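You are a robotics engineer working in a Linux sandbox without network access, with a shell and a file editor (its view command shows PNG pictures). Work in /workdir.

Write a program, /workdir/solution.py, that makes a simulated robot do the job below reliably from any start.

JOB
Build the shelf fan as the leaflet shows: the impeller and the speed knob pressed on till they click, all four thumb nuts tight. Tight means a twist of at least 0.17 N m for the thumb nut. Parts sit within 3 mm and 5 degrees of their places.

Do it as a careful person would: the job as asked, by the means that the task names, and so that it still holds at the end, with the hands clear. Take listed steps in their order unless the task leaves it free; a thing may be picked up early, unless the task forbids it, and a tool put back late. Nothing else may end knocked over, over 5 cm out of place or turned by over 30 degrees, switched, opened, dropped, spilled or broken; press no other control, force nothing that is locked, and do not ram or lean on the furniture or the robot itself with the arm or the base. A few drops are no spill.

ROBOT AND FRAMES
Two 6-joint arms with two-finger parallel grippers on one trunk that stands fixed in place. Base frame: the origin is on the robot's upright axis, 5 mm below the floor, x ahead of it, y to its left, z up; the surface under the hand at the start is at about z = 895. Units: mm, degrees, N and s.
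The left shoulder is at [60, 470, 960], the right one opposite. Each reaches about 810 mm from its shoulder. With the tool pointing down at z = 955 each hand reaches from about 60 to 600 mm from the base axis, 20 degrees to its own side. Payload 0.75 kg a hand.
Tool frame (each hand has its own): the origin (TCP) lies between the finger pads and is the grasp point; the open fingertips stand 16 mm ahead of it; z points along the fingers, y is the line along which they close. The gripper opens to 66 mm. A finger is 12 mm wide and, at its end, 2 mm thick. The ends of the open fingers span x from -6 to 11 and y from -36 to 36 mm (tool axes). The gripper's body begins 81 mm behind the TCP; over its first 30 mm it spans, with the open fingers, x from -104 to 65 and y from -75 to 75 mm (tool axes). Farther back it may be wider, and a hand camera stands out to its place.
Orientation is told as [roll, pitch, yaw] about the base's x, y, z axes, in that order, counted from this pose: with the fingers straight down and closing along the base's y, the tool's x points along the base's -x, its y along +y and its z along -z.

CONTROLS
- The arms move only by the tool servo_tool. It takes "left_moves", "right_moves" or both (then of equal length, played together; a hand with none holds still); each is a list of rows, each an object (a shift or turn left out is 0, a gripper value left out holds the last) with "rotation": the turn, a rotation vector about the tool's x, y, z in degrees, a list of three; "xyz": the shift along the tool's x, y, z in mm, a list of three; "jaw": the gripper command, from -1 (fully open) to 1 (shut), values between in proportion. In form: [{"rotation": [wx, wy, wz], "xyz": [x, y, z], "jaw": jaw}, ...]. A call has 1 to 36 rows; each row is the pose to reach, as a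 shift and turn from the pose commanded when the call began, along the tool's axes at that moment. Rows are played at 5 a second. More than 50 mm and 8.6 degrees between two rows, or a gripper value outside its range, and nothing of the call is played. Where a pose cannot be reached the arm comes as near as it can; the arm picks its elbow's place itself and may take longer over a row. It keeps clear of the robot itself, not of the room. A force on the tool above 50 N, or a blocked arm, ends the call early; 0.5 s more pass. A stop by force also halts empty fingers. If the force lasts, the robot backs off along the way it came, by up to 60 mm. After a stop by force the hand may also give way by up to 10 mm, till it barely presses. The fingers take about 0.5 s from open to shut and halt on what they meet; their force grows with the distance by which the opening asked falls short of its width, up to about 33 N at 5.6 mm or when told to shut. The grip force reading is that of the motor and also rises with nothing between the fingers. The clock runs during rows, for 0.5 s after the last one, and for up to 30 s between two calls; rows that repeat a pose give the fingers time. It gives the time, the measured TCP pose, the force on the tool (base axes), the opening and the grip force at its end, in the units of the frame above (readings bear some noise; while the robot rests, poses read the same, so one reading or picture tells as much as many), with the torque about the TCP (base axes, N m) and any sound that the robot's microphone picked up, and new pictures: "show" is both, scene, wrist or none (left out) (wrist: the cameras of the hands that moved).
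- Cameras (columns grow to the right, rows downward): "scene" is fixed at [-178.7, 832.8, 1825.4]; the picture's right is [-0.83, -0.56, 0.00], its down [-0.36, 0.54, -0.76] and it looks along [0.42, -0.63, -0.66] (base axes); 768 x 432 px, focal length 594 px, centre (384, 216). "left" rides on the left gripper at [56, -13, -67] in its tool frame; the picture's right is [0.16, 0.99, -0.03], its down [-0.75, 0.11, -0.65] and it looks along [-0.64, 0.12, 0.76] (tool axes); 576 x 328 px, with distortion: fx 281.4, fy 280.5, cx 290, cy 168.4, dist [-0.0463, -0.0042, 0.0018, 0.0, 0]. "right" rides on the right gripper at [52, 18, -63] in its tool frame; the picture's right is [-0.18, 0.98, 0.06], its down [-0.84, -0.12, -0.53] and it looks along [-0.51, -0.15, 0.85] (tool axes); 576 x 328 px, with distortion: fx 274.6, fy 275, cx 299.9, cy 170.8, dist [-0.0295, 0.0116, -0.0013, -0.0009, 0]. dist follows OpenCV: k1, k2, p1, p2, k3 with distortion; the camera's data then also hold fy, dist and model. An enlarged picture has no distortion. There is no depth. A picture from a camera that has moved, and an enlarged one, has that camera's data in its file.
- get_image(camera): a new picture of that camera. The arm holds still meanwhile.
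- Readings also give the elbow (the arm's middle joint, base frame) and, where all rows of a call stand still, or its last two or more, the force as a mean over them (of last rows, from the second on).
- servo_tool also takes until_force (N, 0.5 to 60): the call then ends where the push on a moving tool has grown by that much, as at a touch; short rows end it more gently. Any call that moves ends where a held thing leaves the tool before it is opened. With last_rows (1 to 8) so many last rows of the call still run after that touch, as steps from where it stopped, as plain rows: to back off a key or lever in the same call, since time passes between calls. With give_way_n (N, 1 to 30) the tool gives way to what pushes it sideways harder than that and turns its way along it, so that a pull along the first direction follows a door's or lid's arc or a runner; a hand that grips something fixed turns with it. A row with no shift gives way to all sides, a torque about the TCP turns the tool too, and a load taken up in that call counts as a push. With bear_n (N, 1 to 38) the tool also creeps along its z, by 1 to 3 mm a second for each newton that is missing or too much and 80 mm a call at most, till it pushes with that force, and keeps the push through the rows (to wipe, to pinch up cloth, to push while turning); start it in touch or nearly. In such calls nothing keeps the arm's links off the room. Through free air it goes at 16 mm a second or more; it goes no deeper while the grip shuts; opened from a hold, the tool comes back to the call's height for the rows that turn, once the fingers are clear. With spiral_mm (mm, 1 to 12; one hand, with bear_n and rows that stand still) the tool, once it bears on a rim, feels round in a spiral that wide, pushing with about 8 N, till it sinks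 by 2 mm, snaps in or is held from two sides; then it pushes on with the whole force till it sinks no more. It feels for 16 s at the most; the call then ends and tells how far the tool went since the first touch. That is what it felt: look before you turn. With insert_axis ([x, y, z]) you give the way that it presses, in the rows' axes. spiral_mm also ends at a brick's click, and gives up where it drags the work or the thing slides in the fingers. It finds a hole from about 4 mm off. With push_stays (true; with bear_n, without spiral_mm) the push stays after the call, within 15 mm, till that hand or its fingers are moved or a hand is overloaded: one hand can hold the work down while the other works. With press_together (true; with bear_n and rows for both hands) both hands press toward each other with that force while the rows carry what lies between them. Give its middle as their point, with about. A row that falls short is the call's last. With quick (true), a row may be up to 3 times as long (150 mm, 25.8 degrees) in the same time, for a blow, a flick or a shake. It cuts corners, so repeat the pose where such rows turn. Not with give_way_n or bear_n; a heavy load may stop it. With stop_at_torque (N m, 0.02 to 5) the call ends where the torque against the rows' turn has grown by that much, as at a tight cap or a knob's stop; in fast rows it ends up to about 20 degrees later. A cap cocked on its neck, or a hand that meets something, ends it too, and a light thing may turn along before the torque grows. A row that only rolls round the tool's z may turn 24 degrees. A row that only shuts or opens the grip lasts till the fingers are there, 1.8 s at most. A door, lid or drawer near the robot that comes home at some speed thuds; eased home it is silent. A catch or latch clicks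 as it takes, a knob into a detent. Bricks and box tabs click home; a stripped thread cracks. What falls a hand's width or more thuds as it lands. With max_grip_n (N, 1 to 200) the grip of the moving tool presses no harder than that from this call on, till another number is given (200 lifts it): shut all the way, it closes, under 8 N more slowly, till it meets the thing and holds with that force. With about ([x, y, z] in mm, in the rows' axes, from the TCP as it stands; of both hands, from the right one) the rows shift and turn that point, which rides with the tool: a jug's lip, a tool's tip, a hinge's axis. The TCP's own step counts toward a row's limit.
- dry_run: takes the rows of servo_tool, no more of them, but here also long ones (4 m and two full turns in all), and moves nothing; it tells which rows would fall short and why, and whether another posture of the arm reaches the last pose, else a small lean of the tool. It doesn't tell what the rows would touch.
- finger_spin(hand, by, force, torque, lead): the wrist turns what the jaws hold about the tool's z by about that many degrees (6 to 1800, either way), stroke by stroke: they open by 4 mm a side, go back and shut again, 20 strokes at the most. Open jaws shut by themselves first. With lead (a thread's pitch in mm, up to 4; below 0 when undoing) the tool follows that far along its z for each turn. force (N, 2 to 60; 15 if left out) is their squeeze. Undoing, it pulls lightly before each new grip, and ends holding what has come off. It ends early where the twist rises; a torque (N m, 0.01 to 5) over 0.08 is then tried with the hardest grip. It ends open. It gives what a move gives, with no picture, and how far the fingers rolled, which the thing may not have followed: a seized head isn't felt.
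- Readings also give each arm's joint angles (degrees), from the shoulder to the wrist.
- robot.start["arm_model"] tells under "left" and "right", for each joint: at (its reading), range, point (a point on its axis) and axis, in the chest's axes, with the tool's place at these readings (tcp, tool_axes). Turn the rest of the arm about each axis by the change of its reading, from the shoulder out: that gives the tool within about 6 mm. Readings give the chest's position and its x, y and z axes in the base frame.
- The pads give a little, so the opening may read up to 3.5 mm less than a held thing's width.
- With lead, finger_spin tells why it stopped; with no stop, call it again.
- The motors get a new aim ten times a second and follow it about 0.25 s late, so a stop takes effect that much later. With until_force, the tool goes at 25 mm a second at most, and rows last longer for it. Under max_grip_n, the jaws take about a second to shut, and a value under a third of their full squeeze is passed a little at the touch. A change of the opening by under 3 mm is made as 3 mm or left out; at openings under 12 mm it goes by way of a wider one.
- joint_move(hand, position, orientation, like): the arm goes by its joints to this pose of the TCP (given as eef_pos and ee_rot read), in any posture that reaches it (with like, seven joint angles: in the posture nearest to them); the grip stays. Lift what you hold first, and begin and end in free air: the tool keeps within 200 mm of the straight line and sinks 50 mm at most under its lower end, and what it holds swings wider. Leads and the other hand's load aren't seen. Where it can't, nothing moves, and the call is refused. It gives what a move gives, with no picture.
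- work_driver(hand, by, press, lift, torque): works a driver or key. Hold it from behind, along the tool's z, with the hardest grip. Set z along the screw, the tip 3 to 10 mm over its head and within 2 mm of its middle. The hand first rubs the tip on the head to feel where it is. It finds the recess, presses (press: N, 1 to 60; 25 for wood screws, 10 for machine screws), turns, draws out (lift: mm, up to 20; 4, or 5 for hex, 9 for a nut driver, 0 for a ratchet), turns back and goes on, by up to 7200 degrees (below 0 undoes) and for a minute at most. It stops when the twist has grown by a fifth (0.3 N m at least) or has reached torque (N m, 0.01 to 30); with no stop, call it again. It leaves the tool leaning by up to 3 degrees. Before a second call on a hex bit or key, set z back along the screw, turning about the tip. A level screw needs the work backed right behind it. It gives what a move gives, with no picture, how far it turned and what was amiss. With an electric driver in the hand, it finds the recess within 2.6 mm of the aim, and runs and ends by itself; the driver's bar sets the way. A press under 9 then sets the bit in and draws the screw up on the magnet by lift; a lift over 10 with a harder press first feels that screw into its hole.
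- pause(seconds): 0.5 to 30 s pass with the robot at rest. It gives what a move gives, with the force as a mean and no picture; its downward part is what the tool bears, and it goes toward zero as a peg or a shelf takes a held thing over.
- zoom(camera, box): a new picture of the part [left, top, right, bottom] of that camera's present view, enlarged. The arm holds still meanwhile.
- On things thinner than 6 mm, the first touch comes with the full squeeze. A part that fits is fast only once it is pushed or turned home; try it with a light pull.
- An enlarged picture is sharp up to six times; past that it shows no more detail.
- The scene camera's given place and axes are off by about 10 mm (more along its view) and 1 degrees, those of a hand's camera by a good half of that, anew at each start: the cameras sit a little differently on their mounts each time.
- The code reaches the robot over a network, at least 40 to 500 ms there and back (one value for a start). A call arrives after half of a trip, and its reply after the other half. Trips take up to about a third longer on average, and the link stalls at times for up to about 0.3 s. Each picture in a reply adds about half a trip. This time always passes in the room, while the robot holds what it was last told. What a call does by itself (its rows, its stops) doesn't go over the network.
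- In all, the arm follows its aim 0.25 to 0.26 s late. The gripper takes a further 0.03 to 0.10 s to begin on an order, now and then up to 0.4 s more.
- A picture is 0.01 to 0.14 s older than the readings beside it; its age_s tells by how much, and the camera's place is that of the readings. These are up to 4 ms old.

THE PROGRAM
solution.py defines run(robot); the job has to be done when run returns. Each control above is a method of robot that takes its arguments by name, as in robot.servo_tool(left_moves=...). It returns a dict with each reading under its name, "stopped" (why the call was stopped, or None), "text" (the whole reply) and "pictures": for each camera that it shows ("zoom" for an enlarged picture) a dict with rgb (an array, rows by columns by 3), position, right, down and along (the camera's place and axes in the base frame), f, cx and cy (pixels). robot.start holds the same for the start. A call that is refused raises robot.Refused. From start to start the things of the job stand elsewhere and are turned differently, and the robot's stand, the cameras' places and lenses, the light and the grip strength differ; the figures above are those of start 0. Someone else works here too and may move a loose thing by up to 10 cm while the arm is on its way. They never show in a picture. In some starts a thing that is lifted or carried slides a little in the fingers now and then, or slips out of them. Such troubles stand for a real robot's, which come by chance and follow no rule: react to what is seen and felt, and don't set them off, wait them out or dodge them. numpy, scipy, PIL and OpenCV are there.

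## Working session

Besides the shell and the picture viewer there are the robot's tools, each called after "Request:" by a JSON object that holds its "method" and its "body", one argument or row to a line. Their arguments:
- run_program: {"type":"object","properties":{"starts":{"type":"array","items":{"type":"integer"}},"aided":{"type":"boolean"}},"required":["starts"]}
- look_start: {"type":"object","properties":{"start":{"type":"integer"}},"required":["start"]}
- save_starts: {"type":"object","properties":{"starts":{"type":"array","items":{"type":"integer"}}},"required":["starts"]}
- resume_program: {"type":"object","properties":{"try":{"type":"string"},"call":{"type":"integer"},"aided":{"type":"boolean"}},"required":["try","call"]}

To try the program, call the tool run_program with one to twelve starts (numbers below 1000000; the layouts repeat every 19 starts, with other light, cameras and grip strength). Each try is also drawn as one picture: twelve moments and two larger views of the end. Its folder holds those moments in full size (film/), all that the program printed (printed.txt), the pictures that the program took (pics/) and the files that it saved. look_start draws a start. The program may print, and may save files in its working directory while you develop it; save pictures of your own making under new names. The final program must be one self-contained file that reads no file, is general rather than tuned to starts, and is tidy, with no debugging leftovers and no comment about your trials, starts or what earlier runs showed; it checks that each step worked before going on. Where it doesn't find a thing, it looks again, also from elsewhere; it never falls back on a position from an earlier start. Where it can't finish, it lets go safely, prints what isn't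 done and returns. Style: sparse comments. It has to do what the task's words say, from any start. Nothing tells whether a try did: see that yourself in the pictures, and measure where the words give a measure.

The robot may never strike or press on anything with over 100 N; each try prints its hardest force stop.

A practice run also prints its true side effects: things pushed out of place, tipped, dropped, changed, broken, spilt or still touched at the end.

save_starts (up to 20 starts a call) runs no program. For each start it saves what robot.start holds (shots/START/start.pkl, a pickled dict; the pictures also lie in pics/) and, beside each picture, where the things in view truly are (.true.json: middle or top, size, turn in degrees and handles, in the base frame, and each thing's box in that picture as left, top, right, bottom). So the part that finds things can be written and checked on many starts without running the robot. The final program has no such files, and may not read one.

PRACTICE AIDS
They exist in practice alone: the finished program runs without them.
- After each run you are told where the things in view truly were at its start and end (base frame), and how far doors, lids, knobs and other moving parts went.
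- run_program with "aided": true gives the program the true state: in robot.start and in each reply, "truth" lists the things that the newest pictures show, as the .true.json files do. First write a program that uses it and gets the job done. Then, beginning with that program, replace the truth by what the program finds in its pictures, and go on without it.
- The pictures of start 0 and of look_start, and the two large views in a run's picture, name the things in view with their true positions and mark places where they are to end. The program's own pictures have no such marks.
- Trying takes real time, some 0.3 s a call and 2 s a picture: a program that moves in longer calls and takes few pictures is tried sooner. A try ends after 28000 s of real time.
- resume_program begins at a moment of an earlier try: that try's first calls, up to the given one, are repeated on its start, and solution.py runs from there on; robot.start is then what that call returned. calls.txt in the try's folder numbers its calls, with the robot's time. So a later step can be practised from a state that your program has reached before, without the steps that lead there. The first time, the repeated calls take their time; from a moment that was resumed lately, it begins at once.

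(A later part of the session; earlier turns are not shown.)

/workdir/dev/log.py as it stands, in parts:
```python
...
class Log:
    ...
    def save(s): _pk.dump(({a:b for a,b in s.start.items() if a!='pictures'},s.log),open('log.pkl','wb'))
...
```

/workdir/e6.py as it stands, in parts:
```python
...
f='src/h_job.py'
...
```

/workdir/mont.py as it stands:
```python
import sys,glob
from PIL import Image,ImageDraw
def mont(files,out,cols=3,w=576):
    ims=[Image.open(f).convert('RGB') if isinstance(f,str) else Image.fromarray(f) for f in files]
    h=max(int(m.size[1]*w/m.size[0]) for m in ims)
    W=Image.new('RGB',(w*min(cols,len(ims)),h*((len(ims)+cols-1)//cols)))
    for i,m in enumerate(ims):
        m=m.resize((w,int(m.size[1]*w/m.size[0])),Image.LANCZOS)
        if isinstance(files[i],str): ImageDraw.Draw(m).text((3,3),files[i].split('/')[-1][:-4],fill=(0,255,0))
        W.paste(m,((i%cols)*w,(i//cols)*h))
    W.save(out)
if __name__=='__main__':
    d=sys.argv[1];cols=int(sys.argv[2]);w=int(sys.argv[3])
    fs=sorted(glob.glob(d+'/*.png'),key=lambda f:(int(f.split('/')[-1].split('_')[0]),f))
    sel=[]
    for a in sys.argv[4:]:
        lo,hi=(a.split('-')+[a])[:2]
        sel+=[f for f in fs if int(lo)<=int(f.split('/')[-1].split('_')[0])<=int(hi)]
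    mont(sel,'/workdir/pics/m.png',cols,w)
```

```bash
cd /workdir && sed -n 140,620p solution.py
```

```text
    def forward(self, q):
        return self.links(q)[0]

    def levers(self, q):
        """The lever of the hand's weight about each joint."""
        pose, points, axes = self.links(q)
        return -np.cross(axes, pose.p - 120 * pose.axis - points)[:, 2]

    def jacobian(self, q, point=(0, 0, 0)):
        pose, points, axes = self.links(q)
        return pose, np.vstack([np.radians(np.cross(axes, pose(point) - points)).T, axes.T])

    def solve(self, goal, q):
        """Joint angles near q for the goal, or None."""
        for _ in range(30):
            pose, J = self.jacobian(q)
            error = pose.step_to(goal)
            if np.abs(error).max() < 2e-3:
                return q
            step = np.linalg.solve(J.T @ J + 1e-4 * np.eye(6), J.T @ error)
            q = np.clip(q + step * min(1, 25 / np.abs(step).max()), self.low, self.high)
        return None


# ---------------------------------------------------------------- cameras and calibration

# Per arm: six joint offsets, four sags under gravity, the camera's shift and turn on its mount.
CALIBRATION_SPREAD = np.r_[1, .5, .5, 3, 2, 5, [.08] * 4, 4, 4, 7, [.35] * 3]


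def joint_error(chain, q, calibration):
    return calibration[:6] + np.r_[0, calibration[6:10] * chain.levers(q)[1:5] / [400, 300, 100, 100], 0]


def in_gripper(points, width, margin=0.0):
    """Which points, in tool axes, lie in the fingers or the gripper's body."""
    x, y, back = points[..., 0], np.abs(points[..., 1]) - width / 2, TIP[2] - points[..., 2]
    half = np.interp(back, [0, 60], [4.7, 28]) - 0.25 * np.maximum(y - 0.11 * back, 0)
    finger = ((back > -margin) & (back < 100) & (y > np.interp(back, [0, 45], [0, 5]) - margin)
              & (y < np.interp(back, [0, 32, 42, 60], [2.5, 16, 26, 30]) + margin)
              & (np.abs(x - TIP[0]) < half + margin))
    body = ((back > 95 - margin) & (back < 240) & (np.abs(points[..., 1]) < 75 + margin)
            & (x < 36 + margin) & (x > np.where(np.abs(points[..., 1]) < 25, -104, -36) - margin))
    return finger | body


class View:
    """One picture of a hand camera, without distortion, and the state it was taken in."""

    def __init__(self, arm, picture):
        self.arm, self.q, self.read_tool, self.width = arm, arm.q, arm.read, arm.width
        self.other_tool = arm.rig.other(arm).pose
        self.f = float(picture["f"])
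        self.centre = np.array([picture["cx"], picture["cy"]]) - 0.5
        self.rgb = np.ascontiguousarray(picture["rgb"], np.uint8)
        self.size = np.array(self.rgb.shape[1::-1])
        if picture.get("dist") is not None:
            K = np.array([[self.f, 0, self.centre[0]], [0, self.f, self.centre[1]], [0, 0, 1]])
            lens = K.copy()
            lens[1, 1] = picture["fy"]
            maps = cv2.initUndistortRectifyMap(lens, np.array(picture["dist"], float), None, K,
                                               tuple(self.size), cv2.CV_32FC1)
            self.rgb = cv2.remap(self.rgb, *maps, cv2.INTER_CUBIC, borderMode=cv2.BORDER_REPLICATE)
        axes = np.array([picture[k] for k in ("right", "down", "along")]).T
        self.read = Pose(picture["position"], Rotation.from_matrix(axes).as_matrix())
        self.place()

    def pose_for(self, calibration):
        mount = Pose(calibration[10:13], turn(calibration[13:]))
        return self.arm.correction(self.q, calibration) * self.read * mount

    def place(self):
        self.pose = self.pose_for(self.arm.calibration)

    def sensitivity(self):
        """How the camera's pose changes with each number of its arm's calibration."""
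        c = self.arm.calibration
        return np.array([self.pose.step_to(self.pose_for(c + d)) for d in 0.01 * np.eye(len(c))]).T * 100

    def project(self, points):
        c = self.pose.local(points)
        return self.centre + self.f * c[..., :2] / np.maximum(c[..., 2:], 1.0)

    def slopes(self, points):
        """Pixels per mm of each point, and per step of the camera's pose."""
        c = self.pose.local(points)
        depth = np.maximum(c[:, 2], 1.0)[:, None, None]
        by_point = (self.pose.R.T[:2] - c[:, :2, None] / depth * self.pose.axis) * self.f / depth
        return by_point, np.concatenate([-by_point, np.radians(by_point @ skew(points - self.pose.p))], 2)

    def rays(self, pixels):
        xy = (np.asarray(pixels, float) - self.centre) / self.f
        return unit(np.concatenate([xy, np.ones_like(xy[..., :1])], -1) @ self.pose.R.T)

    def frames(self, points, border=3):
        uv = self.project(points)
        return (self.pose.local(points)[..., 2] > 15) & np.all((uv > border) & (uv < self.size - 1 - border), -1)

    def behind_fingers(self, rays, reach=140.0):
        tool = self.arm.correction(self.q) * self.read_tool
        depths = np.minimum(np.arange(24, 140, 2.5), np.asarray(reach)[..., None])
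        sight = tool.local(self.pose.p) + (rays @ tool.R)[..., None, :] * depths[..., None]
        return in_gripper(sight, self.width, 1.0).any(-1)

    def behind_hands(self, points):
        rays = points - self.pose.p
        sight = self.other_tool.local(self.pose.p + rays[..., None, :] * np.linspace(0.2, 1, 25)[:, None])
        return self.behind_fingers(unit(rays), norm(rays)) | in_gripper(sight, OPENING, 3.0).any(-1)

    def finger_mask(self):
        """The pixels that the camera's own fingers cover."""
        hit = self.behind_fingers(self.rays(np.stack(np.meshgrid(*[np.arange(1.5, n, 4) for n in self.size]), -1)))
        return cv2.resize(np.uint8(255) * hit, tuple(self.size)) > 0


def features(view):
    grey = cv2.cvtColor(view.rgb, cv2.COLOR_RGB2GRAY)
    sift = cv2.SIFT_create(1200, contrastThreshold=0.02, enable_precise_upscale=True)
    keys, codes = sift.detectAndCompute(grey, (~view.finger_mask()).astype(np.uint8))
    if len(keys) < 3:
        return np.zeros((3, 2)), np.zeros((3, 128), np.float32)
    return np.array([k.pt for k in keys]), np.sqrt(codes / codes.sum(1, keepdims=True))


def match_views(views):
    """All features' pixels and view numbers, and the pairs that look alike, best first."""
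    found = [features(v) for v in views]
    first = np.cumsum([0] + [len(uv) for uv, _ in found])
    pairs, costs = [], []
    for i, (_, a) in enumerate(found):
        for j, (_, b) in enumerate(found[:i]):
            if angle(views[i].pose.axis, views[j].pose.axis) > 75:
                continue
            cost, rows = 2 - 2 * a @ b.T, np.arange(len(a))
            best = cost.argmin(1)
            mutual, lowest = cost.argmin(0)[best] == rows, cost[rows, best]
            cost[rows, best] = 9
            good = mutual & (lowest < 0.55 * cost.min(1))
            pairs.append(np.c_[first[i] + rows[good], first[j] + best[good]])
            costs.append(lowest[good])
    owner = np.repeat(np.arange(len(views)), np.diff(first))
    return np.vstack([uv for uv, _ in found]), owner, np.vstack(pairs)[np.argsort(np.concatenate(costs))]


def link_tracks(owner, pairs):
    tracks = {}
    for a, b in pairs:
        one, two = tracks.get(a, [a]), tracks.get(b, [b])
        if not set(owner[one]) & set(owner[two]):
            tracks.update(dict.fromkeys(one + two, one + two))
    return [t for key, t in tracks.items() if key == t[0] and len(t) >= 3]


class Calibration:
    """Finds both arms' joint offsets and camera mounts from features seen in many views."""

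    def __init__(self, arms):
        self.arms = arms
        self.prior = np.diag(np.tile(CALIBRATION_SPREAD, 2) ** -2.0)
        self.expected = np.zeros(len(self.prior))

    @property
    def values(self):
        return np.concatenate([arm.calibration for arm in self.arms])

    @property
    def pull(self):
        return self.prior @ (self.expected - self.values)

    def keep(self, information):
        """Makes the present values, known this well, the starting point of later fits."""
        self.prior, self.expected = information, self.values

    def shift(self, step, views):
        for arm, part in zip(self.arms, np.split(step, 2)):
            arm.calibration = arm.calibration + part
        for view in views:
            view.place()

    def sensitivity(self, view):
        own = view.sensitivity()
        return np.hstack([own * (arm is view.arm) for arm in self.arms])

    def fit(self, views):
        pixels, owner, pairs = match_views(views)
        misses = self.meet_rays(views, pixels, owner, pairs)
        tracks = link_tracks(owner, pairs[misses < 1.5])
        if len(tracks) < 60:
            raise Trouble("too few features to calibrate the cameras")
        return self.adjust_bundle(views, pixels, owner, tracks)

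    def meet_rays(self, views, pixels, owner, pairs):
        i, j = owner[pairs].T
        G = np.array([self.sensitivity(v) for v in views])
        for softness in (20, 15, 10, 7, 5, 3, 2, 1.5, 1, 1, 0.7):
            rays = np.vstack([v.rays(pixels[owner == k]) for k, v in enumerate(views)])
            places = np.array([v.pose.p for v in views])
            a, b, base = rays[pairs[:, 0]], rays[pairs[:, 1]], places[j] - places[i]
            size = views[0].f / (np.hypot(norm(np.cross(base, a)), norm(np.cross(base, b))) + 5)
            normal = np.cross(a, b)
            miss = np.sum(base * normal, 1) * size
            by_i = np.c_[-normal, np.radians(np.cross(a, np.cross(b, base)))]
            by_j = np.c_[normal, np.radians(np.cross(b, np.cross(base, a)))]
            J = (np.einsum("nk,nkm->nm", by_i, G[i]) + np.einsum("nk,nkm->nm", by_j, G[j])) * size[:, None]
            weight = 0.1 / softness ** 2 / (1 + (miss / softness) ** 2) ** 2
            H, g = J.T @ (J * weight[:, None]) + self.prior, J.T @ (weight * miss) - self.pull
            self.shift(-np.linalg.solve(H, g), views)
        return np.abs(miss)

    def adjust_bundle(self, views, pixels, owner, tracks):
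        seen = np.concatenate(tracks)
        point = np.repeat(np.arange(len(tracks)), [len(t) for t in tracks])[np.argsort(seen)]
        pixels, owner = pixels[np.sort(seen)], owner[np.sort(seen)]

        def total(values):
            out = np.zeros((len(tracks),) + values.shape[1:])
            np.add.at(out, point, values)
            return out

        rays = np.vstack([v.rays(pixels[owner == k]) for k, v in enumerate(views)])
        guess = np.array([v.pose.p for v in views])[owner] + 600 * rays
        across = 1.00001 * np.eye(3) - rays[:, :, None] * rays[:, None]
        points = np.linalg.solve(total(across), total(across @ guess[:, :, None]))[:, :, 0]
        G = np.array([self.sensitivity(v) for v in views])[owner]
        for softness in (2, 2, 1.5, 1, 1, 0.7, 0.7, 0.6, 0.6, 0.6):
            shares = [points[point[owner == k]] for k in range(len(views))]
            miss = np.vstack([v.project(p) for v, p in zip(views, shares)]) - pixels
            by_point, by_pose = map(np.concatenate, zip(*[v.slopes(p) for v, p in zip(views, shares)]))
            ahead = np.concatenate([v.pose.local(p)[:, 2] > 60 for v, p in zip(views, shares)])
            w = (ahead / 0.6 / (1 + (norm(miss) / softness) ** 2) ** 0.75)[:, None, None]
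            A, B, r = w * by_pose @ G, w * by_point, w * miss[:, :, None]
            Bt, flat = B.transpose(0, 2, 1), A.reshape(-1, A.shape[2])
            inverse = np.linalg.inv(total(Bt @ B) + 1e-5 * np.eye(3))
            mixed, pull = total(Bt @ A), total(Bt @ r)
            gain = inverse @ mixed
            information = flat.T @ flat + self.prior - np.einsum("nki,nkj->ij", mixed, gain)
            g = flat.T @ r.ravel() - self.pull - np.einsum("nki,nk->i", gain, pull[:, :, 0])
            step = -np.linalg.solve(information, g)
            points = points - (inverse @ pull)[:, :, 0] - gain @ step
            self.shift(step, views)
        self.keep(information)
        good = total((norm(miss) < 1.0) * ahead) >= 3
        return points[good & (np.trace(inverse, axis1=1, axis2=2) < 25)]


# ---------------------------------------------------------------- arms

WRIST = 200.0
STRETCH = 596.0
STRAIGHT_ELBOW = 11.0
SINKING = np.array([0, 1.0, 0.6, 0, -1.6, 0])
STIFFNESS = np.array([30, 78, 50, 15, 28, 3])
JERK, REVERSAL_JERK = np.array([[0.5, 0.25, 0.2, 0.04, 0.04, 0.04], [0.9, 2.0, 0.8, 0.08, 0.08, 0.05]])


def jaw(width):
    return float(np.clip(1 - 2 * width / OPENING, -1, 1))


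class Arm:
    """One arm, moved by true poses; allows for its joint offsets, sag and friction."""

    def __init__(self, rig, start, side):
        self.rig, self.side, self.chain = rig, side, Chain(start, side)
        self.sign = np.sign(self.chain.shoulder[1])
        self.calibration = np.zeros(len(CALIBRATION_SPREAD))
        self.slack, self.lead, self.offset = np.zeros((3, 6))
        self.sag_sums, self.sagging = np.zeros((2, 8)), np.zeros((2, 6))
        self.take(start)
        self.aim, self.doubt = self.read, 0.0

    def take(self, reply):
        def reading(name):
            return np.array(reply[f"{self.side}_{name}"], float)

        axes = Rotation.from_euler("xyz", reading("ee_rot"), degrees=True).as_matrix() @ DOWN
        self.read, self.width = Pose(reading("eef_pos"), axes), float(reading("grip_width"))
        self.force, q = reading("ft_force"), reading("joint angles")[JOINTS]
        pose, J = self.chain.jacobian(q)
        self.q = q + np.linalg.solve(J.T @ J + 0.3 * np.eye(6), J.T @ pose.step_to(self.read))

    def correction(self, q, calibration=None):
        calibration = self.calibration if calibration is None else calibration
        true = self.chain.forward(q + joint_error(self.chain, q, calibration))
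        return true * self.chain.forward(q).inverse()

    def pose_at(self, q):
        return self.chain.forward(q + joint_error(self.chain, q, self.calibration))

    @property
    def pose(self):
        return self.correction(self.q) * self.read

    def azimuth(self, point):
        return heading(point - self.chain.shoulder)

    def stretch(self, pose):
        return norm(pose.p - WRIST * pose.axis - self.chain.shoulder)

    def drawn_in(self, pose, beyond=-2):
        """The pose, shifted towards the shoulder and set straighter until the arm can take it."""
        straighten = turn_vector(turn_between(pose.axis, leaning(10, self.azimuth(pose.p))[:, 2]))
        for share in np.linspace(0, 1, 21):
            near = pose.turned(share * straighten)
            while self.stretch(near) > STRETCH + beyond:
                near = near.shifted(-2 * toward(self.azimuth(near.p - WRIST * near.axis)))
            if self.joints(near, stretch=np.inf) is not None:
                break
        return near

    def joints(self, goal, near=None, stretch=STRETCH):
        """The joint readings at which the tool truly has this pose, or None."""
        chain = self.chain
        if self.stretch(goal) > stretch:
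            return None
        if near is None:
            swing = wrap(self.azimuth(goal.p - WRIST * goal.axis) - self.azimuth(chain.points[4]))
            near = np.array([chain.rest[0] + swing * chain.axes[0, 2], 15, 70, 0, 70, 0])
        q = chain.solve(goal, np.r_[near[:2], max(near[2], STRAIGHT_ELBOW + 12), near[3:]])
        if q is None:
            return None
        q = q - joint_error(chain, q, self.calibration)
        return q if np.all((q > chain.low + 4) & (q < chain.high - 4)) and q[4] > 12 else None

    def line(self, goal, start=None, step=40.0, swing=7.5):
        start = start or self.pose
        way = start.step_to(goal)
        n = int(max(1, np.ceil(norm(way[:3]) / step), np.ceil(norm(way[3:]) / swing)))
        return [start.moved(way * i / n) for i in range(1, n + 1)]

    def track(self, poses, start=None):
        """Joint angles along the poses; a stretch that is out of reach is bridged by the joints."""
        steps, way = [-1], [self.q if start is None else start]
        for i, pose in enumerate(poses):
            q = self.joints(pose, way[-1], STRETCH + 6)
            if q is not None:
                steps.append(i)
                way.append(q)
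        if steps[-1] != len(poses) - 1:
            raise Trouble(f"the {self.side} arm can't reach {np.round(poses[-1].p)}")
        return np.array([np.interp(range(len(poses)), steps, column) for column in np.array(way).T]).T

    def dead_band(self, q):
        return self.slack * [1, abs(self.chain.levers(q)[1]) / 400, 1, 1, 1, 1]

    def load(self, q):
        return np.array([1, (abs(self.chain.levers(q)[1]) - 400) / 150])

    def allowance(self, q):
        """What is added to the joints' aims for friction and sag."""
        return self.lead + self.offset + self.load(q) @ self.sagging

    def learn_aim(self):
        """Corrects the record of the commanded pose, which a stop leaves in doubt, by where the arm has got to."""
        implied = self.chain.forward(self.q + self.allowance(self.q))
        self.aim, self.doubt = self.aim.moved(self.doubt * self.aim.step_to(implied)), max(0.25, 0.55 * self.doubt)

    def learn_sag(self):
        """Fits the joints' lag at the ends of the last moves as a straight function of the load."""
        load, strain = self.load(self.q), self.strain * (SINKING != 0)
        trust = np.clip((self.q[2] - STRAIGHT_ELBOW) / 60, 0, 1)
        lag = load @ self.sagging + trust * strain / max(1, np.abs(strain).max())
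        self.sag_sums = 0.85 * self.sag_sums + np.outer(load, np.r_[load, lag])
        self.sagging = np.linalg.solve(self.sag_sums[:, :2] + 0.4 * np.eye(2), self.sag_sums[:, 2:])

    def led(self, track, start=None):
        """The aims for a track: each moving joint's aim runs ahead by its friction's dead band."""
        steps = np.diff(np.vstack([self.q if start is None else start, track]), axis=0)
        aims = []
        for q, step in zip(track, steps):
            moving = np.abs(step) > max(0.005, 0.03 * np.abs(step).max())
            self.lead = np.where(moving, self.dead_band(q) * np.sign(step), self.lead)
            aims.append(q + self.allowance(q))
        return np.array(aims)

    @property
    def strain(self):
        """How far each joint's aim lies beyond what its friction and sag explain."""
        aim = self.chain.solve(self.aim, self.q)
        return np.zeros(6) if aim is None else aim - self.q - self.allowance(self.q)

    def trim(self):
        """Takes what the joints now lag behind as the amount to allow for in the next moves."""
        self.offset = self.offset + self.strain

    def ease(self):
        """Takes back whatever push the hand exerts."""
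        self.rig.play({self: 2 * [self.q + self.allowance(self.q)]})

    def relax(self):
        """Puts each joint's aim in the middle of its dead band, so that the hand stays when it lets go."""
        self.lead, self.offset = np.zeros((2, 6))
        self.rig.play({self: [self.q + self.allowance(self.q)]})

    def go(self, goal, step=30.0):
        return self.rig.play({self: self.led(self.track(self.line(goal, step=step) + [goal]))})

    def route(self, goal, height, pace):
        """A track to the goal by way of the given height."""
        def raised(pose):
            return self.drawn_in(pose.shifted(Z * max(0.0, height - pose.p[2])))

        end = self.joints(goal, stretch=STRETCH + 6)
        if end is None:
            raise Trouble(f"the {self.side} arm can't reach {np.round(goal.p)}")
        up = self.track(self.line(raised(self.pose), step=25))
        last = end - SINKING
        down = self.track(self.line(raised(self.pose_at(last)), self.pose_at(last), 25), last)[::-1]
        across = []
        for q in np.linspace(up[-1], down[0], int(np.abs((down[0] - up[-1]) / [4, 5, 7, 7, 7, 7]).max() / pace) + 2):
            pose = self.pose_at(q)
            lifted = self.joints(raised(pose), q)
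            across.append(q if lifted is None else lifted)
        return np.vstack([up, across, down[1:], end - np.outer((1, 0.45, 0.15, 0, 0), SINKING)])

    def travel(self, goal, height, width=None, pace=1.0):
        aims = self.led(self.route(goal, height, pace))
        aims -= np.outer(np.minimum(np.arange(len(aims)) / (len(aims) - 5), 1), self.offset)
        self.offset = np.zeros(6)
        if not self.rig.play({self: aims}, width, quick=pace > 1):
            raise Trouble(f"the {self.side} arm was stopped on its way")
        self.learn_aim()
        self.learn_sag()
        self.trim()

    def nudge(self, goal, point=TIP):
        """One short move to the goal, by those joints whose help outweighs their jerkiness."""
        J = self.chain.jacobian(self.q, point)[1] * np.array([1, 1, 0.5, 0.7, 0.7, 1])[:, None]
        wanted = J @ (self.track([self.drawn_in(goal, 5.5)])[0] - self.q)
        steps = [np.linalg.lstsq(J * used, wanted, rcond=1e-6)[0] * used for used in np.ndindex((2,) * 6)]
        costs = [norm(J @ s - wanted) ** 2 + JERK @ (s != 0) + REVERSAL_JERK @ (s * self.lead < 0) for s in steps]
        step = steps[np.argmin(costs)]
        self.offset = self.offset + 0.7 * self.lead * (step * self.lead < 0)
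        ramp = np.r_[np.linspace(0.3, 1, int(norm(goal.p - self.pose.p) / 3) + 2), 1]
        through = self.rig.play({self: self.led(self.q + np.outer(ramp, step))})
        self.trim()
        return through

    def settle(self, goal, point=TIP, tolerance=0.5, level=2.0):
        """Brings the point over its goal; the height is let be once it is nearly right."""
        for attempt in range(7):
            miss = self.pose(point) - goal(point)
            even = abs(miss[2]) < level
            if even and norm(miss[:2]) < tolerance * (1 + attempt / 8) or self.force[2] > 15:
                break
            self.nudge(goal.shifted(miss * [0.15, 0.15, 1 if even else 0.2]), point)

    def wiggle(self, middle, point):
        """Circles the point round its place in the given pose, and goes on bearing down meanwhile."""
        phases = np.arange(30, 721, 30)
        sizes = np.sin(np.radians(phases / 4))
        poses = [middle.turned(Z * 0.8 * size * np.sin(np.radians(1.5 * phase)), middle(point))
                 .shifted(1.6 * size * toward(phase)) for phase, size in zip(phases, sizes)]
        self.rig.play({self: self.led(self.track(poses))})
        self.trim()

    def pressing(self, q, force):
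        """How far the joints' aims have to lead for the fingertips to press with this force."""
        return self.chain.jacobian(q, TIP)[1][:3].T @ force / STIFFNESS

    def bear(self, force):
        """Adds this force to what the fingertips press with."""
        aim = self.q + self.allowance(self.q) + self.strain
        return self.rig.play({self: aim + np.outer((0.35, 0.7, 1, 1, 1), self.pressing(self.q, force))})

    def grip(self, width, force=200):
        return self.rig.servo({self: [{"jaw": jaw(width)}]}, max_grip_n=force)


class Rig:
    """Both arms and their cameras."""

    def __init__(self, robot):
        self.robot = robot
        self.arms = [Arm(self, robot.start, side) for side in ("left", "right")]
        self.clicked, self.stop = False, ""

    def other(self, arm):
        return self.arms[arm is self.arms[0]]
```

```bash
cd /workdir && sed -n 620,720p solution.py; grep -n "^class \|^def \|^    def " solution.py | sed -n '95,400p' | tr '\n' ';' | sed 's/    def //g' | fold -w 230
```

```text
    def servo(self, rows, **options):
        reply = self.robot.servo_tool(**{f"{arm.side}_moves": r for arm, r in rows.items()}, **options)
        self.clicked |= any(sound in str(reply.get("heard")) for sound in ("snap", "click"))
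        self.stop, short = reply["stopped"] or "", "out of reach" in reply["text"]
        for arm in self.arms:
            arm.take(reply)
            if self.stop or short and arm in rows:
                arm.aim, arm.offset, arm.doubt = arm.read, np.zeros(6), 0.7
        return not (self.stop or short)

    def play(self, tracks, width=None, **options):
        """Sends the arms along tracks of joint angles; says whether they got through."""
        stride = 3 if options.get("quick") else 1
        aims = {arm: self.even(arm.aim, map(arm.chain.forward, track), stride) for arm, track in tracks.items()}
        length = max(len(a) for a in aims.values())
        fingers = {} if width is None else {"jaw": jaw(width)}
        done = 0
        while done < length:
            rows, last = {arm: [] for arm in aims}, {}
            for _ in range(min(36, length - done)):
                last = {arm: a[min(done, len(a) - 1)] for arm, a in aims.items()}
                done += 1
                for arm, aim in last.items():
                    step = arm.aim.inverse() * aim
                    rows[arm].append({"xyz": step.p.tolist(), "rotation": turn_vector(step.R).tolist(), **fingers})
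                if any(norm(r[-1]["rotation"]) > 165 for r in rows.values()):
                    break
            if not self.servo(rows, **options):
                return False
            for arm, aim in last.items():
                arm.aim = aim
        return True

    @staticmethod
    def even(start, poses, stride):
        """Splits steps that are too long for one row."""
        out = []
        for pose in poses:
            way = start.step_to(pose)
            n = int(max(norm(way[:3]) / 48, norm(way[3:]) / 8.4) / stride) + 1
            out += [start.moved(way * i / n) for i in range(1, n + 1)]
            start = pose
        return out

    def feel_friction(self):
        """Measures each joint's dead band, and the aim in its middle, by a small move there and back."""
        self.play({arm: arm.track(arm.line(Pose((440, 280 * arm.sign, 1070), leaning(20, -25 * arm.sign))))
                   for arm in self.arms})
        rest, ends = {arm: arm.chain.solve(arm.aim, arm.q) for arm in self.arms}, []
        for side in (1, -1):
            ramp = side * np.outer((0, 1, 1.8, 2.3, 2.5, 2.5), (1, 1, -1, 1, 1, 1))
            self.play({arm: q + ramp for arm, q in rest.items()})
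            ends.append([arm.q for arm in self.arms])
        for arm, there, back in zip(self.arms, *ends):
            arm.slack = np.clip(2.5 - np.abs(there - back) / 2, 0.1, 1.5)
            arm.slack[1] *= 400 / abs(arm.chain.levers(back)[1])
            arm.aim = arm.chain.forward((there + back) / 2 + ramp[-1])

    def picture(self, arm):
        arm.wide = View(arm, self.robot.get_image(camera=arm.side)["pictures"][arm.side])
        return arm.wide

    def close_up(self, arm, point, radius):
        """An enlarged picture of a ball round the point, as far as the camera has it in view."""
        wide = arm.wide
        c = (arm.pose * self.camera_mount(arm)).local(point)
        depth = max(c[2], 20.0)
        middle = wide.centre + wide.f * c[:2] / depth
        half = wide.size / 2 * np.clip(2 * radius * wide.f * norm(c) / depth ** 2 / wide.size[1], 1 / 6, 0.98)
        middle = np.clip(middle, half, wide.size - half)
        box = np.r_[middle - half, middle + half].round().astype(int).tolist()
        return View(arm, self.robot.zoom(camera=arm.side, box=box)["pictures"]["zoom"])

    @staticmethod
    def camera_mount(arm):
        c = arm.calibration
        return arm.wide.read_tool.inverse() * arm.wide.read * Pose(c[10:13], turn(c[13:]))


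# x, y, z, lean, azimuth and roll of the left hand; the right hand mirrors them.
SURVEY = [(215, 410, 1110, 0, 10, 0), (300, 410, 1080, 10, -15, 10), (370, 390, 1100, 0, 0, 0),
          (400, 370, 1060, 25, -45, 15), (450, 320, 1090, 5, -20, -10), (470, 280, 1080, 5, -80, 5),
          (470, 200, 1050, 20, -60, 20), (440, 130, 1060, 15, -20, -20), (400, 100, 1050, 38, -25, -5),
          (370, 90, 1060, 15, -60, 0), (320, 80, 1060, 10, -5, -18), (240, 170, 1100, 0, -15, -5),
          (300, 290, 1060, 30, -35, 10), (230, 290, 1090, 5, -40, 0)]


def survey(rig, shift):
    views = []
    for i in range(len(SURVEY)):
        tracks = {}
        for k, arm in enumerate(rig.arms):
            x, y, z, lean, azimuth, roll = SURVEY[(i + k * len(SURVEY) // 2) % len(SURVEY)]
            goal = Pose((x, y * arm.sign, z), leaning(lean, azimuth * arm.sign, roll * arm.sign)).shifted(shift)
            tracks[arm] = arm.track(arm.line(goal) + [goal])
        rig.play(tracks, OPENING)
        views += [rig.picture(arm) for arm in rig.arms]
    return views


618:other(self, arm):;621:servo(self, rows, **options):;631:play(self, tracks, width=None, **options):;655:even(start, poses, stride):;665:feel_friction(self):;679:picture(self, arm):;683:close_up(self, arm, point, radius):;695:ca
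mera_mount(arm):;708:def survey(rig, shift):;723:class Shape:;726:__init__(self, name, grip_width=0.0, grip_above=0.0, square=False, seen=0.44):;731:edge(self, points, tangents, girth):;736:line(self, a, b, girth=0.0):;741:ring(se
lf, radius, z, at=(0, 0), girth=0.0):;745:outline(self, half, z, corner, at=(0, 0)):;751:solid(self, half, low, high, at=(0, 0), corner=0.0, bore=-9.0):;759:post(self, radius, low, high, at=(0, 0), bore=-9.0):;763:distance(self, p
oints):;775:class Part:;776:__init__(self, shape, pose, scale=1.0):;779:at(self, points):;783:middle(self):;787:width(self):;790:distance(self, points):;793:contains(self, points, margin):;801:visible_edges(self, view, others):;82
0:class Sighting:;823:__init__(self, view, part, others, reach):;850:match(self, expected, tolerance):;856:scores(self, steps, tolerance):;865:def freedom(shift=0.0, lift=0.0, tilt=0.0, yaw=0.0, scale=0.0):;871:class Fit:;876:__in
it__(self, parts, free, views, others=(), calibration=None):;884:move(self, step):;889:sightings(self, view, reach):;893:search(self, reach):;905:refine(self, tolerances=(0.8, 0.4, 0.2)):;925:solve(self, blocks, tolerance, step, H
, g):;942:def finest(fits):;963:def draw_shapes():;1025:class Chart:;1030:__init__(self, views, low=(190, -640), high=(740, 640)):;1035:place(self, cell, z):;1038:laid(self, z):;1051:mean(self, z, measure):;1057:edges(self, z):;10
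65:likeness(self, edges, shape, scale, yaw, low, high):;1075:peaks(self, score, least, most):;1080:def blue(rgb):;1084:def warm(rgb):;1088:def dark(rgb):;1092:def blobs(colour, radius):;1097:def nearest_views(views, point, count=8
):;1102:class Kit:;1108:__init__(self, chart):;1114:scale(self):;1117:all(self, shape):;1120:missing(self, shape):;1123:off_board(self, point):;1126:resting(self, point, yaw=0.0):;1133:find_plate(chart):;1150:candidates(self, char
t, shape, rise):;1169:gap(self, part, others):;1180:given_up(self, part):;1183:find(self, chart, shape, highest=0):;1198:colour_share(self, part, views, others):;1210:locate(self, part, views):;1248:move(self, step, moved=None):;1
254:follow(self, built, view):;1283:adjust(self, views, calibration):;1304:def hand_points(arm, width):;1318:def grasp(part, lean, azimuth):;1329:def resting_tilt(lean):;1334:class Seat:;1337:__init__(self, plate, shape, at, home,
 loose, entry):;1343:pose(self):;1346:bears(self, part, rise):;1351:class Spot:;1354:__init__(self, pose):;1358:class Plan:;1361:__init__(self, arm, part, cost, hold, opening):;1366:depth(self):;1370:risen(self):;1373:pick(self, r
ise=0.0):;1376:place(self, rise=0.0):;1380:def lean_cost(lean):;1384:def cheapest(plans):;1388:class Planner:;1389:__init__(self, rig, kit):;1392:clearance(self, arm, pose, part, spare=8):;1405:effort(self, arm, pose, rise, part, 
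spare=8):;1417:take(self, arm, part, lean, azimuths=range(0, 360, 15)):;1431:places(self, arm, part, target, lean):;1444:direct(self, part, target):;1459:spots(self, part, squared=False):;1471:by_way_of_board(self, part, target):;
1488:pinches(self, part):;1498:aside(self, part, away_from=None):;1506:can_raise(self, part, pose):;1512:park(self, plan, away_from=None):;1534:towards(self, part, seat):;1543:sweep(self, seat, spare=8):;1568:class Job:;1569:__ini
t__(self, robot):;1575:height(self):;1580:built(self):;1584:loose(self):;1588:covers(self):;1592:nearer_arm(self, point):;1595:withdraw(self, arm):;1600:reach(self, arm, pose, width=None):;1606:get_bearings(self, shift=0.0):;1627:
face(self, arm, point, radius, swing=0, lean=0):;1639:look(self, arm, point, radius, swing=0, lean=0):;1643:inspect(self, part):;1650:search(self, shape, near):;1668:refit(self, part, view, free):;1676:glance(self, arm, part, lift
=0.3):;1681:is_seated(self, seat, part, rise):;1701:pick(self, plan):;1717:holds(self, plan):;1721:feel_hold(self, plan):;1725:check_hold(self, plan):;1743:lower(self, plan):;1762:put(self, plan):;1785:release(self, plan):;1793:le
t_go(self):;1815:press(self, seat):;1832:screw(self, seat):;1889:uncover(self, shape):;1901:next_plan(self, seat):;1927:advance(self, seat):;1950:recover(self, seat):;1969:fill(self, seat):;1986:build(self):;1996:finish(self):;200
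3:def run(robot):;
```

```bash
cd /workdir && python mont.py runs/032_start162/pics 4 384 1120-1148
```

```text
(no output)
```

View /workdir/pics/m.png

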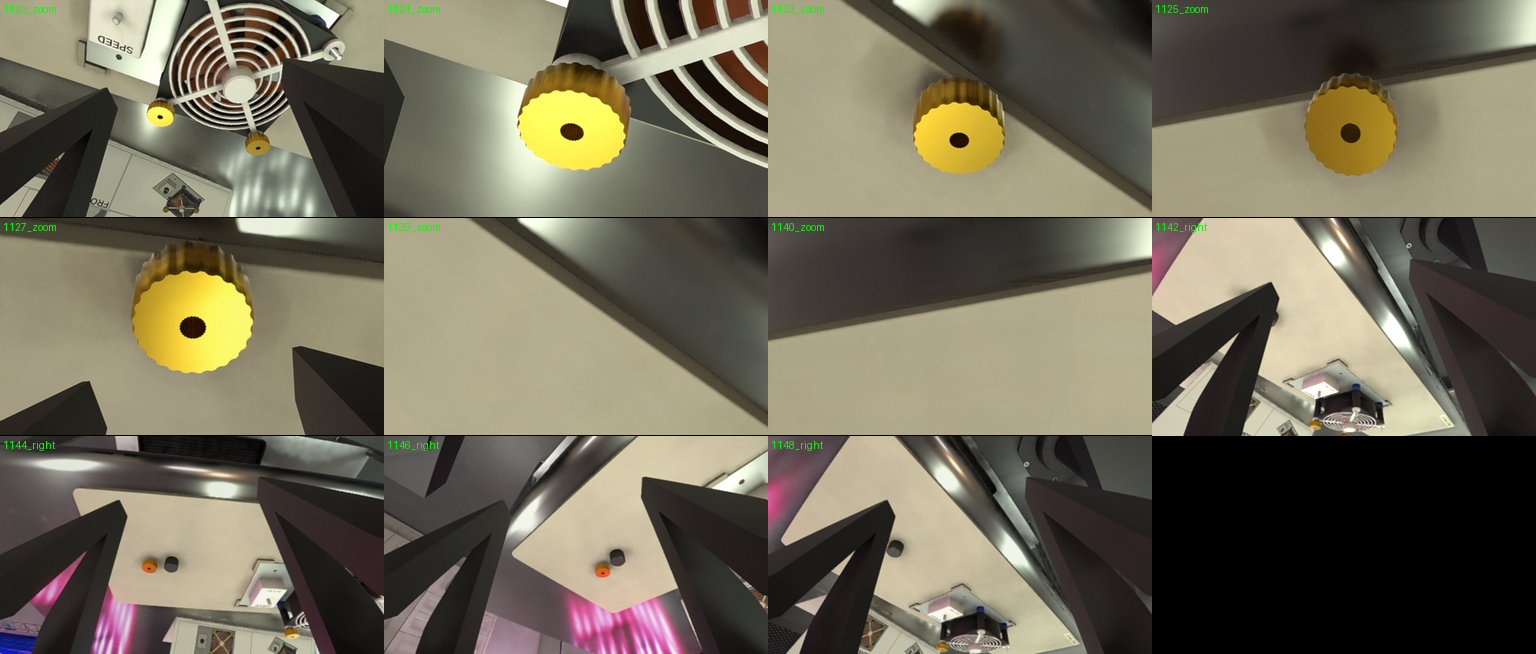

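```bash
cd /workdir && ls runs/032_start152/film; python - <<'E'
from PIL import Image,ImageDraw
import glob
ims=[]
for s in range(152,164):
    d=f'runs/032_start{s}'
    fs=sorted(glob.glob(d+'/pics/*zoom.png'),key=lambda f:int(f.split('/')[-1].split('_')[0]))
    m=Image.open(d+'/film.png').convert('RGB').crop((0,620,640,980)).resize((480,270))
    ImageDraw.Draw(m).text((3,3),str(s),fill=(0,255,0))
    ims.append(m)
W=Image.new('RGB',(480*3,270*4))
for i,m in enumerate(ims): W.paste(m,((i%3)*480,(i//3)*270))
W.save('pics/ends032.png')
E
sed -n 1568,1815p solution.py
```

```text
00_0s.png
01_60s.png
02_172s.png
03_289s.png
04_447s.png
05_686s.png
06_940s.png
07_1227s.png
08_1511s.png
09_1861s.png
10_2287s.png
11_2673s.png
class Job:
    def __init__(self, robot):
        self.rig, self.seats = Rig(robot), []
        self.part = self.carried = None
        self.drawn_nearer, self.uncovered = False, []

    @property
    def height(self):
        """The tool's height for crossing the bench."""
        return self.kit.board.pose.p[2] + 125

    @property
    def built(self):
        return [self.kit.plate] + [seat.part for seat in self.seats if seat.part]

    @property
    def loose(self):
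        return [part for part in self.kit.parts if part not in self.built]

    @property
    def covers(self):
        """The loose parts that are large enough to hide a small one."""
        return [part for part in self.kit.all(FRAME) + self.kit.all(IMPELLER) if part in self.loose]

    def nearer_arm(self, point):
        return min(self.rig.arms, key=lambda arm: norm(point - arm.chain.shoulder))

    def withdraw(self, arm):
        rest = Pose((260, 400 * arm.sign, self.height + 60), leaning(0, -20 * arm.sign))
        if norm(arm.pose.p - rest.p) > 30:
            arm.travel(rest, self.height)

    def reach(self, arm, pose, width=None):
        self.withdraw(self.rig.other(arm))
        arm.travel(arm.drawn_in(pose), self.height, width, 0.4 if self.carried else 1.0)

    # ------------------------------------------------------------ looking

    def get_bearings(self, shift=0.0):
        views, calibration = survey(self.rig, shift), Calibration(self.rig.arms)
        calibration.fit(views)
        chart = Chart(views)
        kit = self.kit = Kit(chart)
        self.rig.feel_friction()
        for shape in kit.CONTENTS:
            kit.find(chart, shape)
        for arm in self.rig.arms[::-1]:
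            views += [self.look(arm, kit.plate.at((u, 0, 25)), 100, swing) for u, swing in ((0, -25), (-35, 25))]
        kit.adjust(views, calibration)
        self.planner = Planner(self.rig, kit)
        studs = sorted(FAN + CORNERS, key=lambda at: -kit.plate.at(np.r_[at, 0])[0])
        self.seats = [Seat(kit.plate, shape, at, *heights) for shape, places, heights in (
            (SPACER, studs, (PLATE_TOP, 3.4, STUD_TOP)),
            (FRAME, [FAN], (14.4, 15.4, STUD_TOP)),
            (IMPELLER, [FAN], (21.0, 22.8, 52.4)),
            (GUARD, [FAN], (52.4, 53.4, STUD_TOP)),
            (NUT, studs, (56.9, 61.7, STUD_TOP)),
            (KNOB, [SHAFT], (27.0, 29.0, SHAFT_TOP))) for at in places]

    def face(self, arm, point, radius, swing=0, lean=0):
        """Takes the camera to where it sees a ball round the point past the fingertips."""
        camera = self.rig.camera_mount(arm).p
        for slant in range(lean, 46, 5):
            R = leaning(slant, arm.azimuth(point) + swing)
            sight = R @ unit(TIP + X * max(0, 20 - radius / 5) - camera)
            distance = max(110 + radius, (point[2] - (R @ camera)[2] - self.height + 15) / sight[2])
            pose = Pose(point - R @ camera - distance * sight, R)
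            if arm.joints(pose) is not None:
                break
        self.reach(arm, pose, OPENING)

    def look(self, arm, point, radius, swing=0, lean=0):
        self.face(arm, point, radius, swing, lean)
        return self.rig.close_up(arm, point, radius)

    def inspect(self, part):
        """Looks closely at a loose part; says whether it is there."""
        arm, middle = self.nearer_arm(part.middle), part.middle
        views = [self.look(arm, middle, part.shape.radius + 14, swing, lean) for swing, lean in ((35, 20), (-15, 0))]
        fit = self.kit.locate(part, views)
        return fit.quality > part.shape.seen

    def search(self, shape, near):
        """Looks for one more part of this shape, first near the point, then all over the bench."""
        kit = self.kit
        grid = [kit.board.at((u, v, 0)) for u in np.linspace(-1, 1, 7) * BOARD_HALF[0] for v in (-140, -10, 120)]
        for point in [kit.resting(near).p] + sorted(grid, key=lambda p: norm(p - near)):
            arm, views, known = self.nearer_arm(point), [], len(kit.parts)
            for swing in (50, 0, -50):
                self.face(arm, point, 110, swing)
                views.append(self.rig.picture(arm))
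            kit.find(Chart(views, point[:2] - 160, point[:2] + 160), shape, 72)
            half_hidden = any(cover.distance(part.middle) < 25
                              for part in kit.parts[known:] for cover in self.covers if cover is not part)
            for part in kit.parts[known:]:
                if not self.inspect(part):
                    kit.parts.remove(part)
            if len(kit.parts) > known or half_hidden and not self.uncovered:
                return

    def refit(self, part, view, free):
        """Corrects the part's pose by one more picture, if that shows it."""
        before = part.pose
        fit = Fit([part], free, [view], self.kit.parts).search(4).refine()
        if fit.quality < part.shape.seen:
            part.pose = before
        return part.pose is not before

    def glance(self, arm, part, lift=0.3):
        view = self.rig.close_up(arm, part.middle, part.shape.radius + 8)
        if not self.refit(part, view, freedom(1.2, lift, 0.1, 0.5)):
            raise Trouble(f"the {part.shape.name} is not where it was")

    def is_seated(self, seat, part, rise):
        """Looks where the plate now is, and whether the part sits on its seat at about this height."""
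        arm, found = min(self.rig.arms, key=lambda arm: norm(arm.pose.p - seat.pose.p)), False
        for swing in (0, -35, 35):
            inward = 0.6 * (self.kit.plate.at((-15, 0, 40)) - seat.pose.p)
            ahead = toward(arm.azimuth(seat.pose.p) + swing)
            view = self.look(arm, seat.pose.p + inward - ahead * max(0, inward @ ahead), 90, swing)
            part.pose = seat.pose.shifted(Z * rise)
            if self.kit.follow([other for other in self.built if other is not part] + [part], view):
                view, found = self.rig.close_up(arm, part.middle, part.shape.radius + 12), True
                seen = self.refit(part, view, freedom(1, 1.5, 1, 0.5))
                if seen and seat.bears(part, rise):
                    return True
            arm = self.nearer_arm(seat.pose.p)
        if seat.part and not found:
            raise Trouble("the wall plate is not where it was")
        return False

    # ------------------------------------------------------------ handling

    def pick(self, plan):
        arm, part = plan.arm, plan.part
        self.reach(arm, plan.pick(max(26, part.shape.height - part.shape.grip_above + 5)), plan.opening)
        self.glance(arm, part)
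        arm.settle(plan.pick(20), tolerance=2, level=8)
        for rise in (10, 3, 0):
            arm.nudge(plan.pick(rise))
        arm.settle(plan.pick(), tolerance=1)
        if norm(arm.pose(TIP) - plan.pick()(TIP)) > 4:
            raise Trouble(f"the fingers did not get round the {part.shape.name}")
        hold = arm.pose.inverse() * part.pose
        arm.grip(0)
        self.carried, plan.hold = plan, hold.shifted(-Y * hold(Z * part.shape.height / 2)[1])
        arm.go(arm.drawn_in(plan.pick(25)), 10)
        self.feel_hold(plan)

    def holds(self, plan):
        plan.part.pose = plan.arm.pose * plan.hold
        return plan.arm.width > 3

    def feel_hold(self, plan):
        if not self.holds(plan):
            raise Trouble(f"the {plan.part.shape.name} is not in the fingers")

    def check_hold(self, plan):
        """Measures how the part sits in the fingers."""
        def attempt(pose, spread):
            free = spread * freedom(1, 1, 3, 1.5)
            return Fit([Part(part.shape, pose, part.scale)], free, [view]).search(4 * spread).refine()

        arm, part = plan.arm, plan.part
        self.feel_hold(plan)
        view, before = self.rig.close_up(arm, part.middle, part.shape.radius + 8), part.pose
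        near, far = attempt(before, 1), attempt(before, 3)
        if near.quality < part.shape.seen:
            far = finest([far, attempt(far.parts[0].pose, 3)])
        fit = far if far.quality > near.quality + 0.08 else near
        if fit.quality < part.shape.seen * (0.7 if part.shape is KNOB else 0.85):  # the knob is as dark as the fingers
            raise Trouble(f"the {part.shape.name} sits badly in the fingers")
        part.pose = fit.parts[0].pose
        plan.hold = arm.pose.inverse() * part.pose

    def lower(self, plan):
        """Lowers the held part to its target, with a wiggle or two where it catches."""
        arm, shortfall, free, wiggles = plan.arm, 0.0, plan.arm.offset, 2 * (plan.depth > 0)
        while plan.risen > 0.8 and self.holds(plan):
            before = plan.risen
            aim = max(0.0, before - (3 if before > plan.depth - 4 or before < 5 else min(10, before - 2)))
            if shortfall < (12 if arm.force[2] < 6.5 else 1):
                arm.nudge(plan.place(aim), plan.hold.p)
            elif wiggles and before > 2:
                arm.wiggle(plan.place(before), plan.hold.p)
                wiggles, shortfall = wiggles - 1, 4.0
            else:
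                break
            if plan.risen > (aim + before) / 2 or arm.force[2] > 6.5:
                shortfall += max(plan.risen - aim, 3 * (before < 2), 0.5)
            else:
                shortfall, free = 0.0, arm.offset
        arm.offset = free

    def put(self, plan):
        arm, part = plan.arm, plan.part
        hover = plan.depth + HOVER
        self.reach(arm, plan.place(hover + 12))
        for aside in [np.zeros(3)] * 2 + list(1.5 * toward(np.array([0, 120, 240]))):
            if plan.depth:
                self.check_hold(plan)
                if self.planner.clearance(arm, plan.place(), part) < -2.5:
                    raise Trouble(f"the {part.shape.name} has turned in the fingers")
            if plan.risen > hover + 8:
                arm.nudge(arm.drawn_in(plan.place(hover + 5)), plan.hold.p)
            plan.aside = aside
            arm.settle(plan.place(hover), plan.hold.p, 0.6 if plan.depth else 3, 3)
            self.lower(plan)
            if plan.risen < max(2.0, plan.depth - 30) or not plan.depth:
                break
            arm.go(plan.place(hover + 3), 8)
            arm.trim()
        else:
            raise Trouble(f"the {part.shape.name} does not go onto its seat")
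        self.release(plan)
        arm.go(arm.drawn_in(plan.place(max(hover, 15) + 8)), 10)

    def release(self, plan):
        arm = plan.arm
        if arm.force[2] > 5:
            arm.ease()
        self.holds(plan)
        arm.grip(max(plan.part.width, arm.width + 1) + 8)
        self.carried = None

    def let_go(self):
        """Sets down what is held, and lifts the hands off the work."""
        plan = self.carried
        if plan:
            plan.arm.grip(0)
            if not self.holds(plan):
                plan.part.pose, self.carried = self.kit.resting(plan.part.middle, plan.part.pose.yaw), None
            elif self.planner.park(plan):
                self.put(plan)
            else:
                plan.target, plan.lie = Spot(self.kit.resting(plan.part.pose.p)), Pose()
                plan.lie.R = plan.target.pose.R.T @ plan.part.pose.R
                self.lower(plan)
                self.release(plan)
        for arm in self.rig.arms:
            if arm.pose.p[2] < self.height - 25:
                arm.ease()
                arm.grip(arm.width + 8)
                arm.go(arm.drawn_in(arm.pose.shifted(Z * (self.height - arm.pose.p[2]))), 15)

    # ------------------------------------------------------------ fastening

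    def press(self, seat):
```

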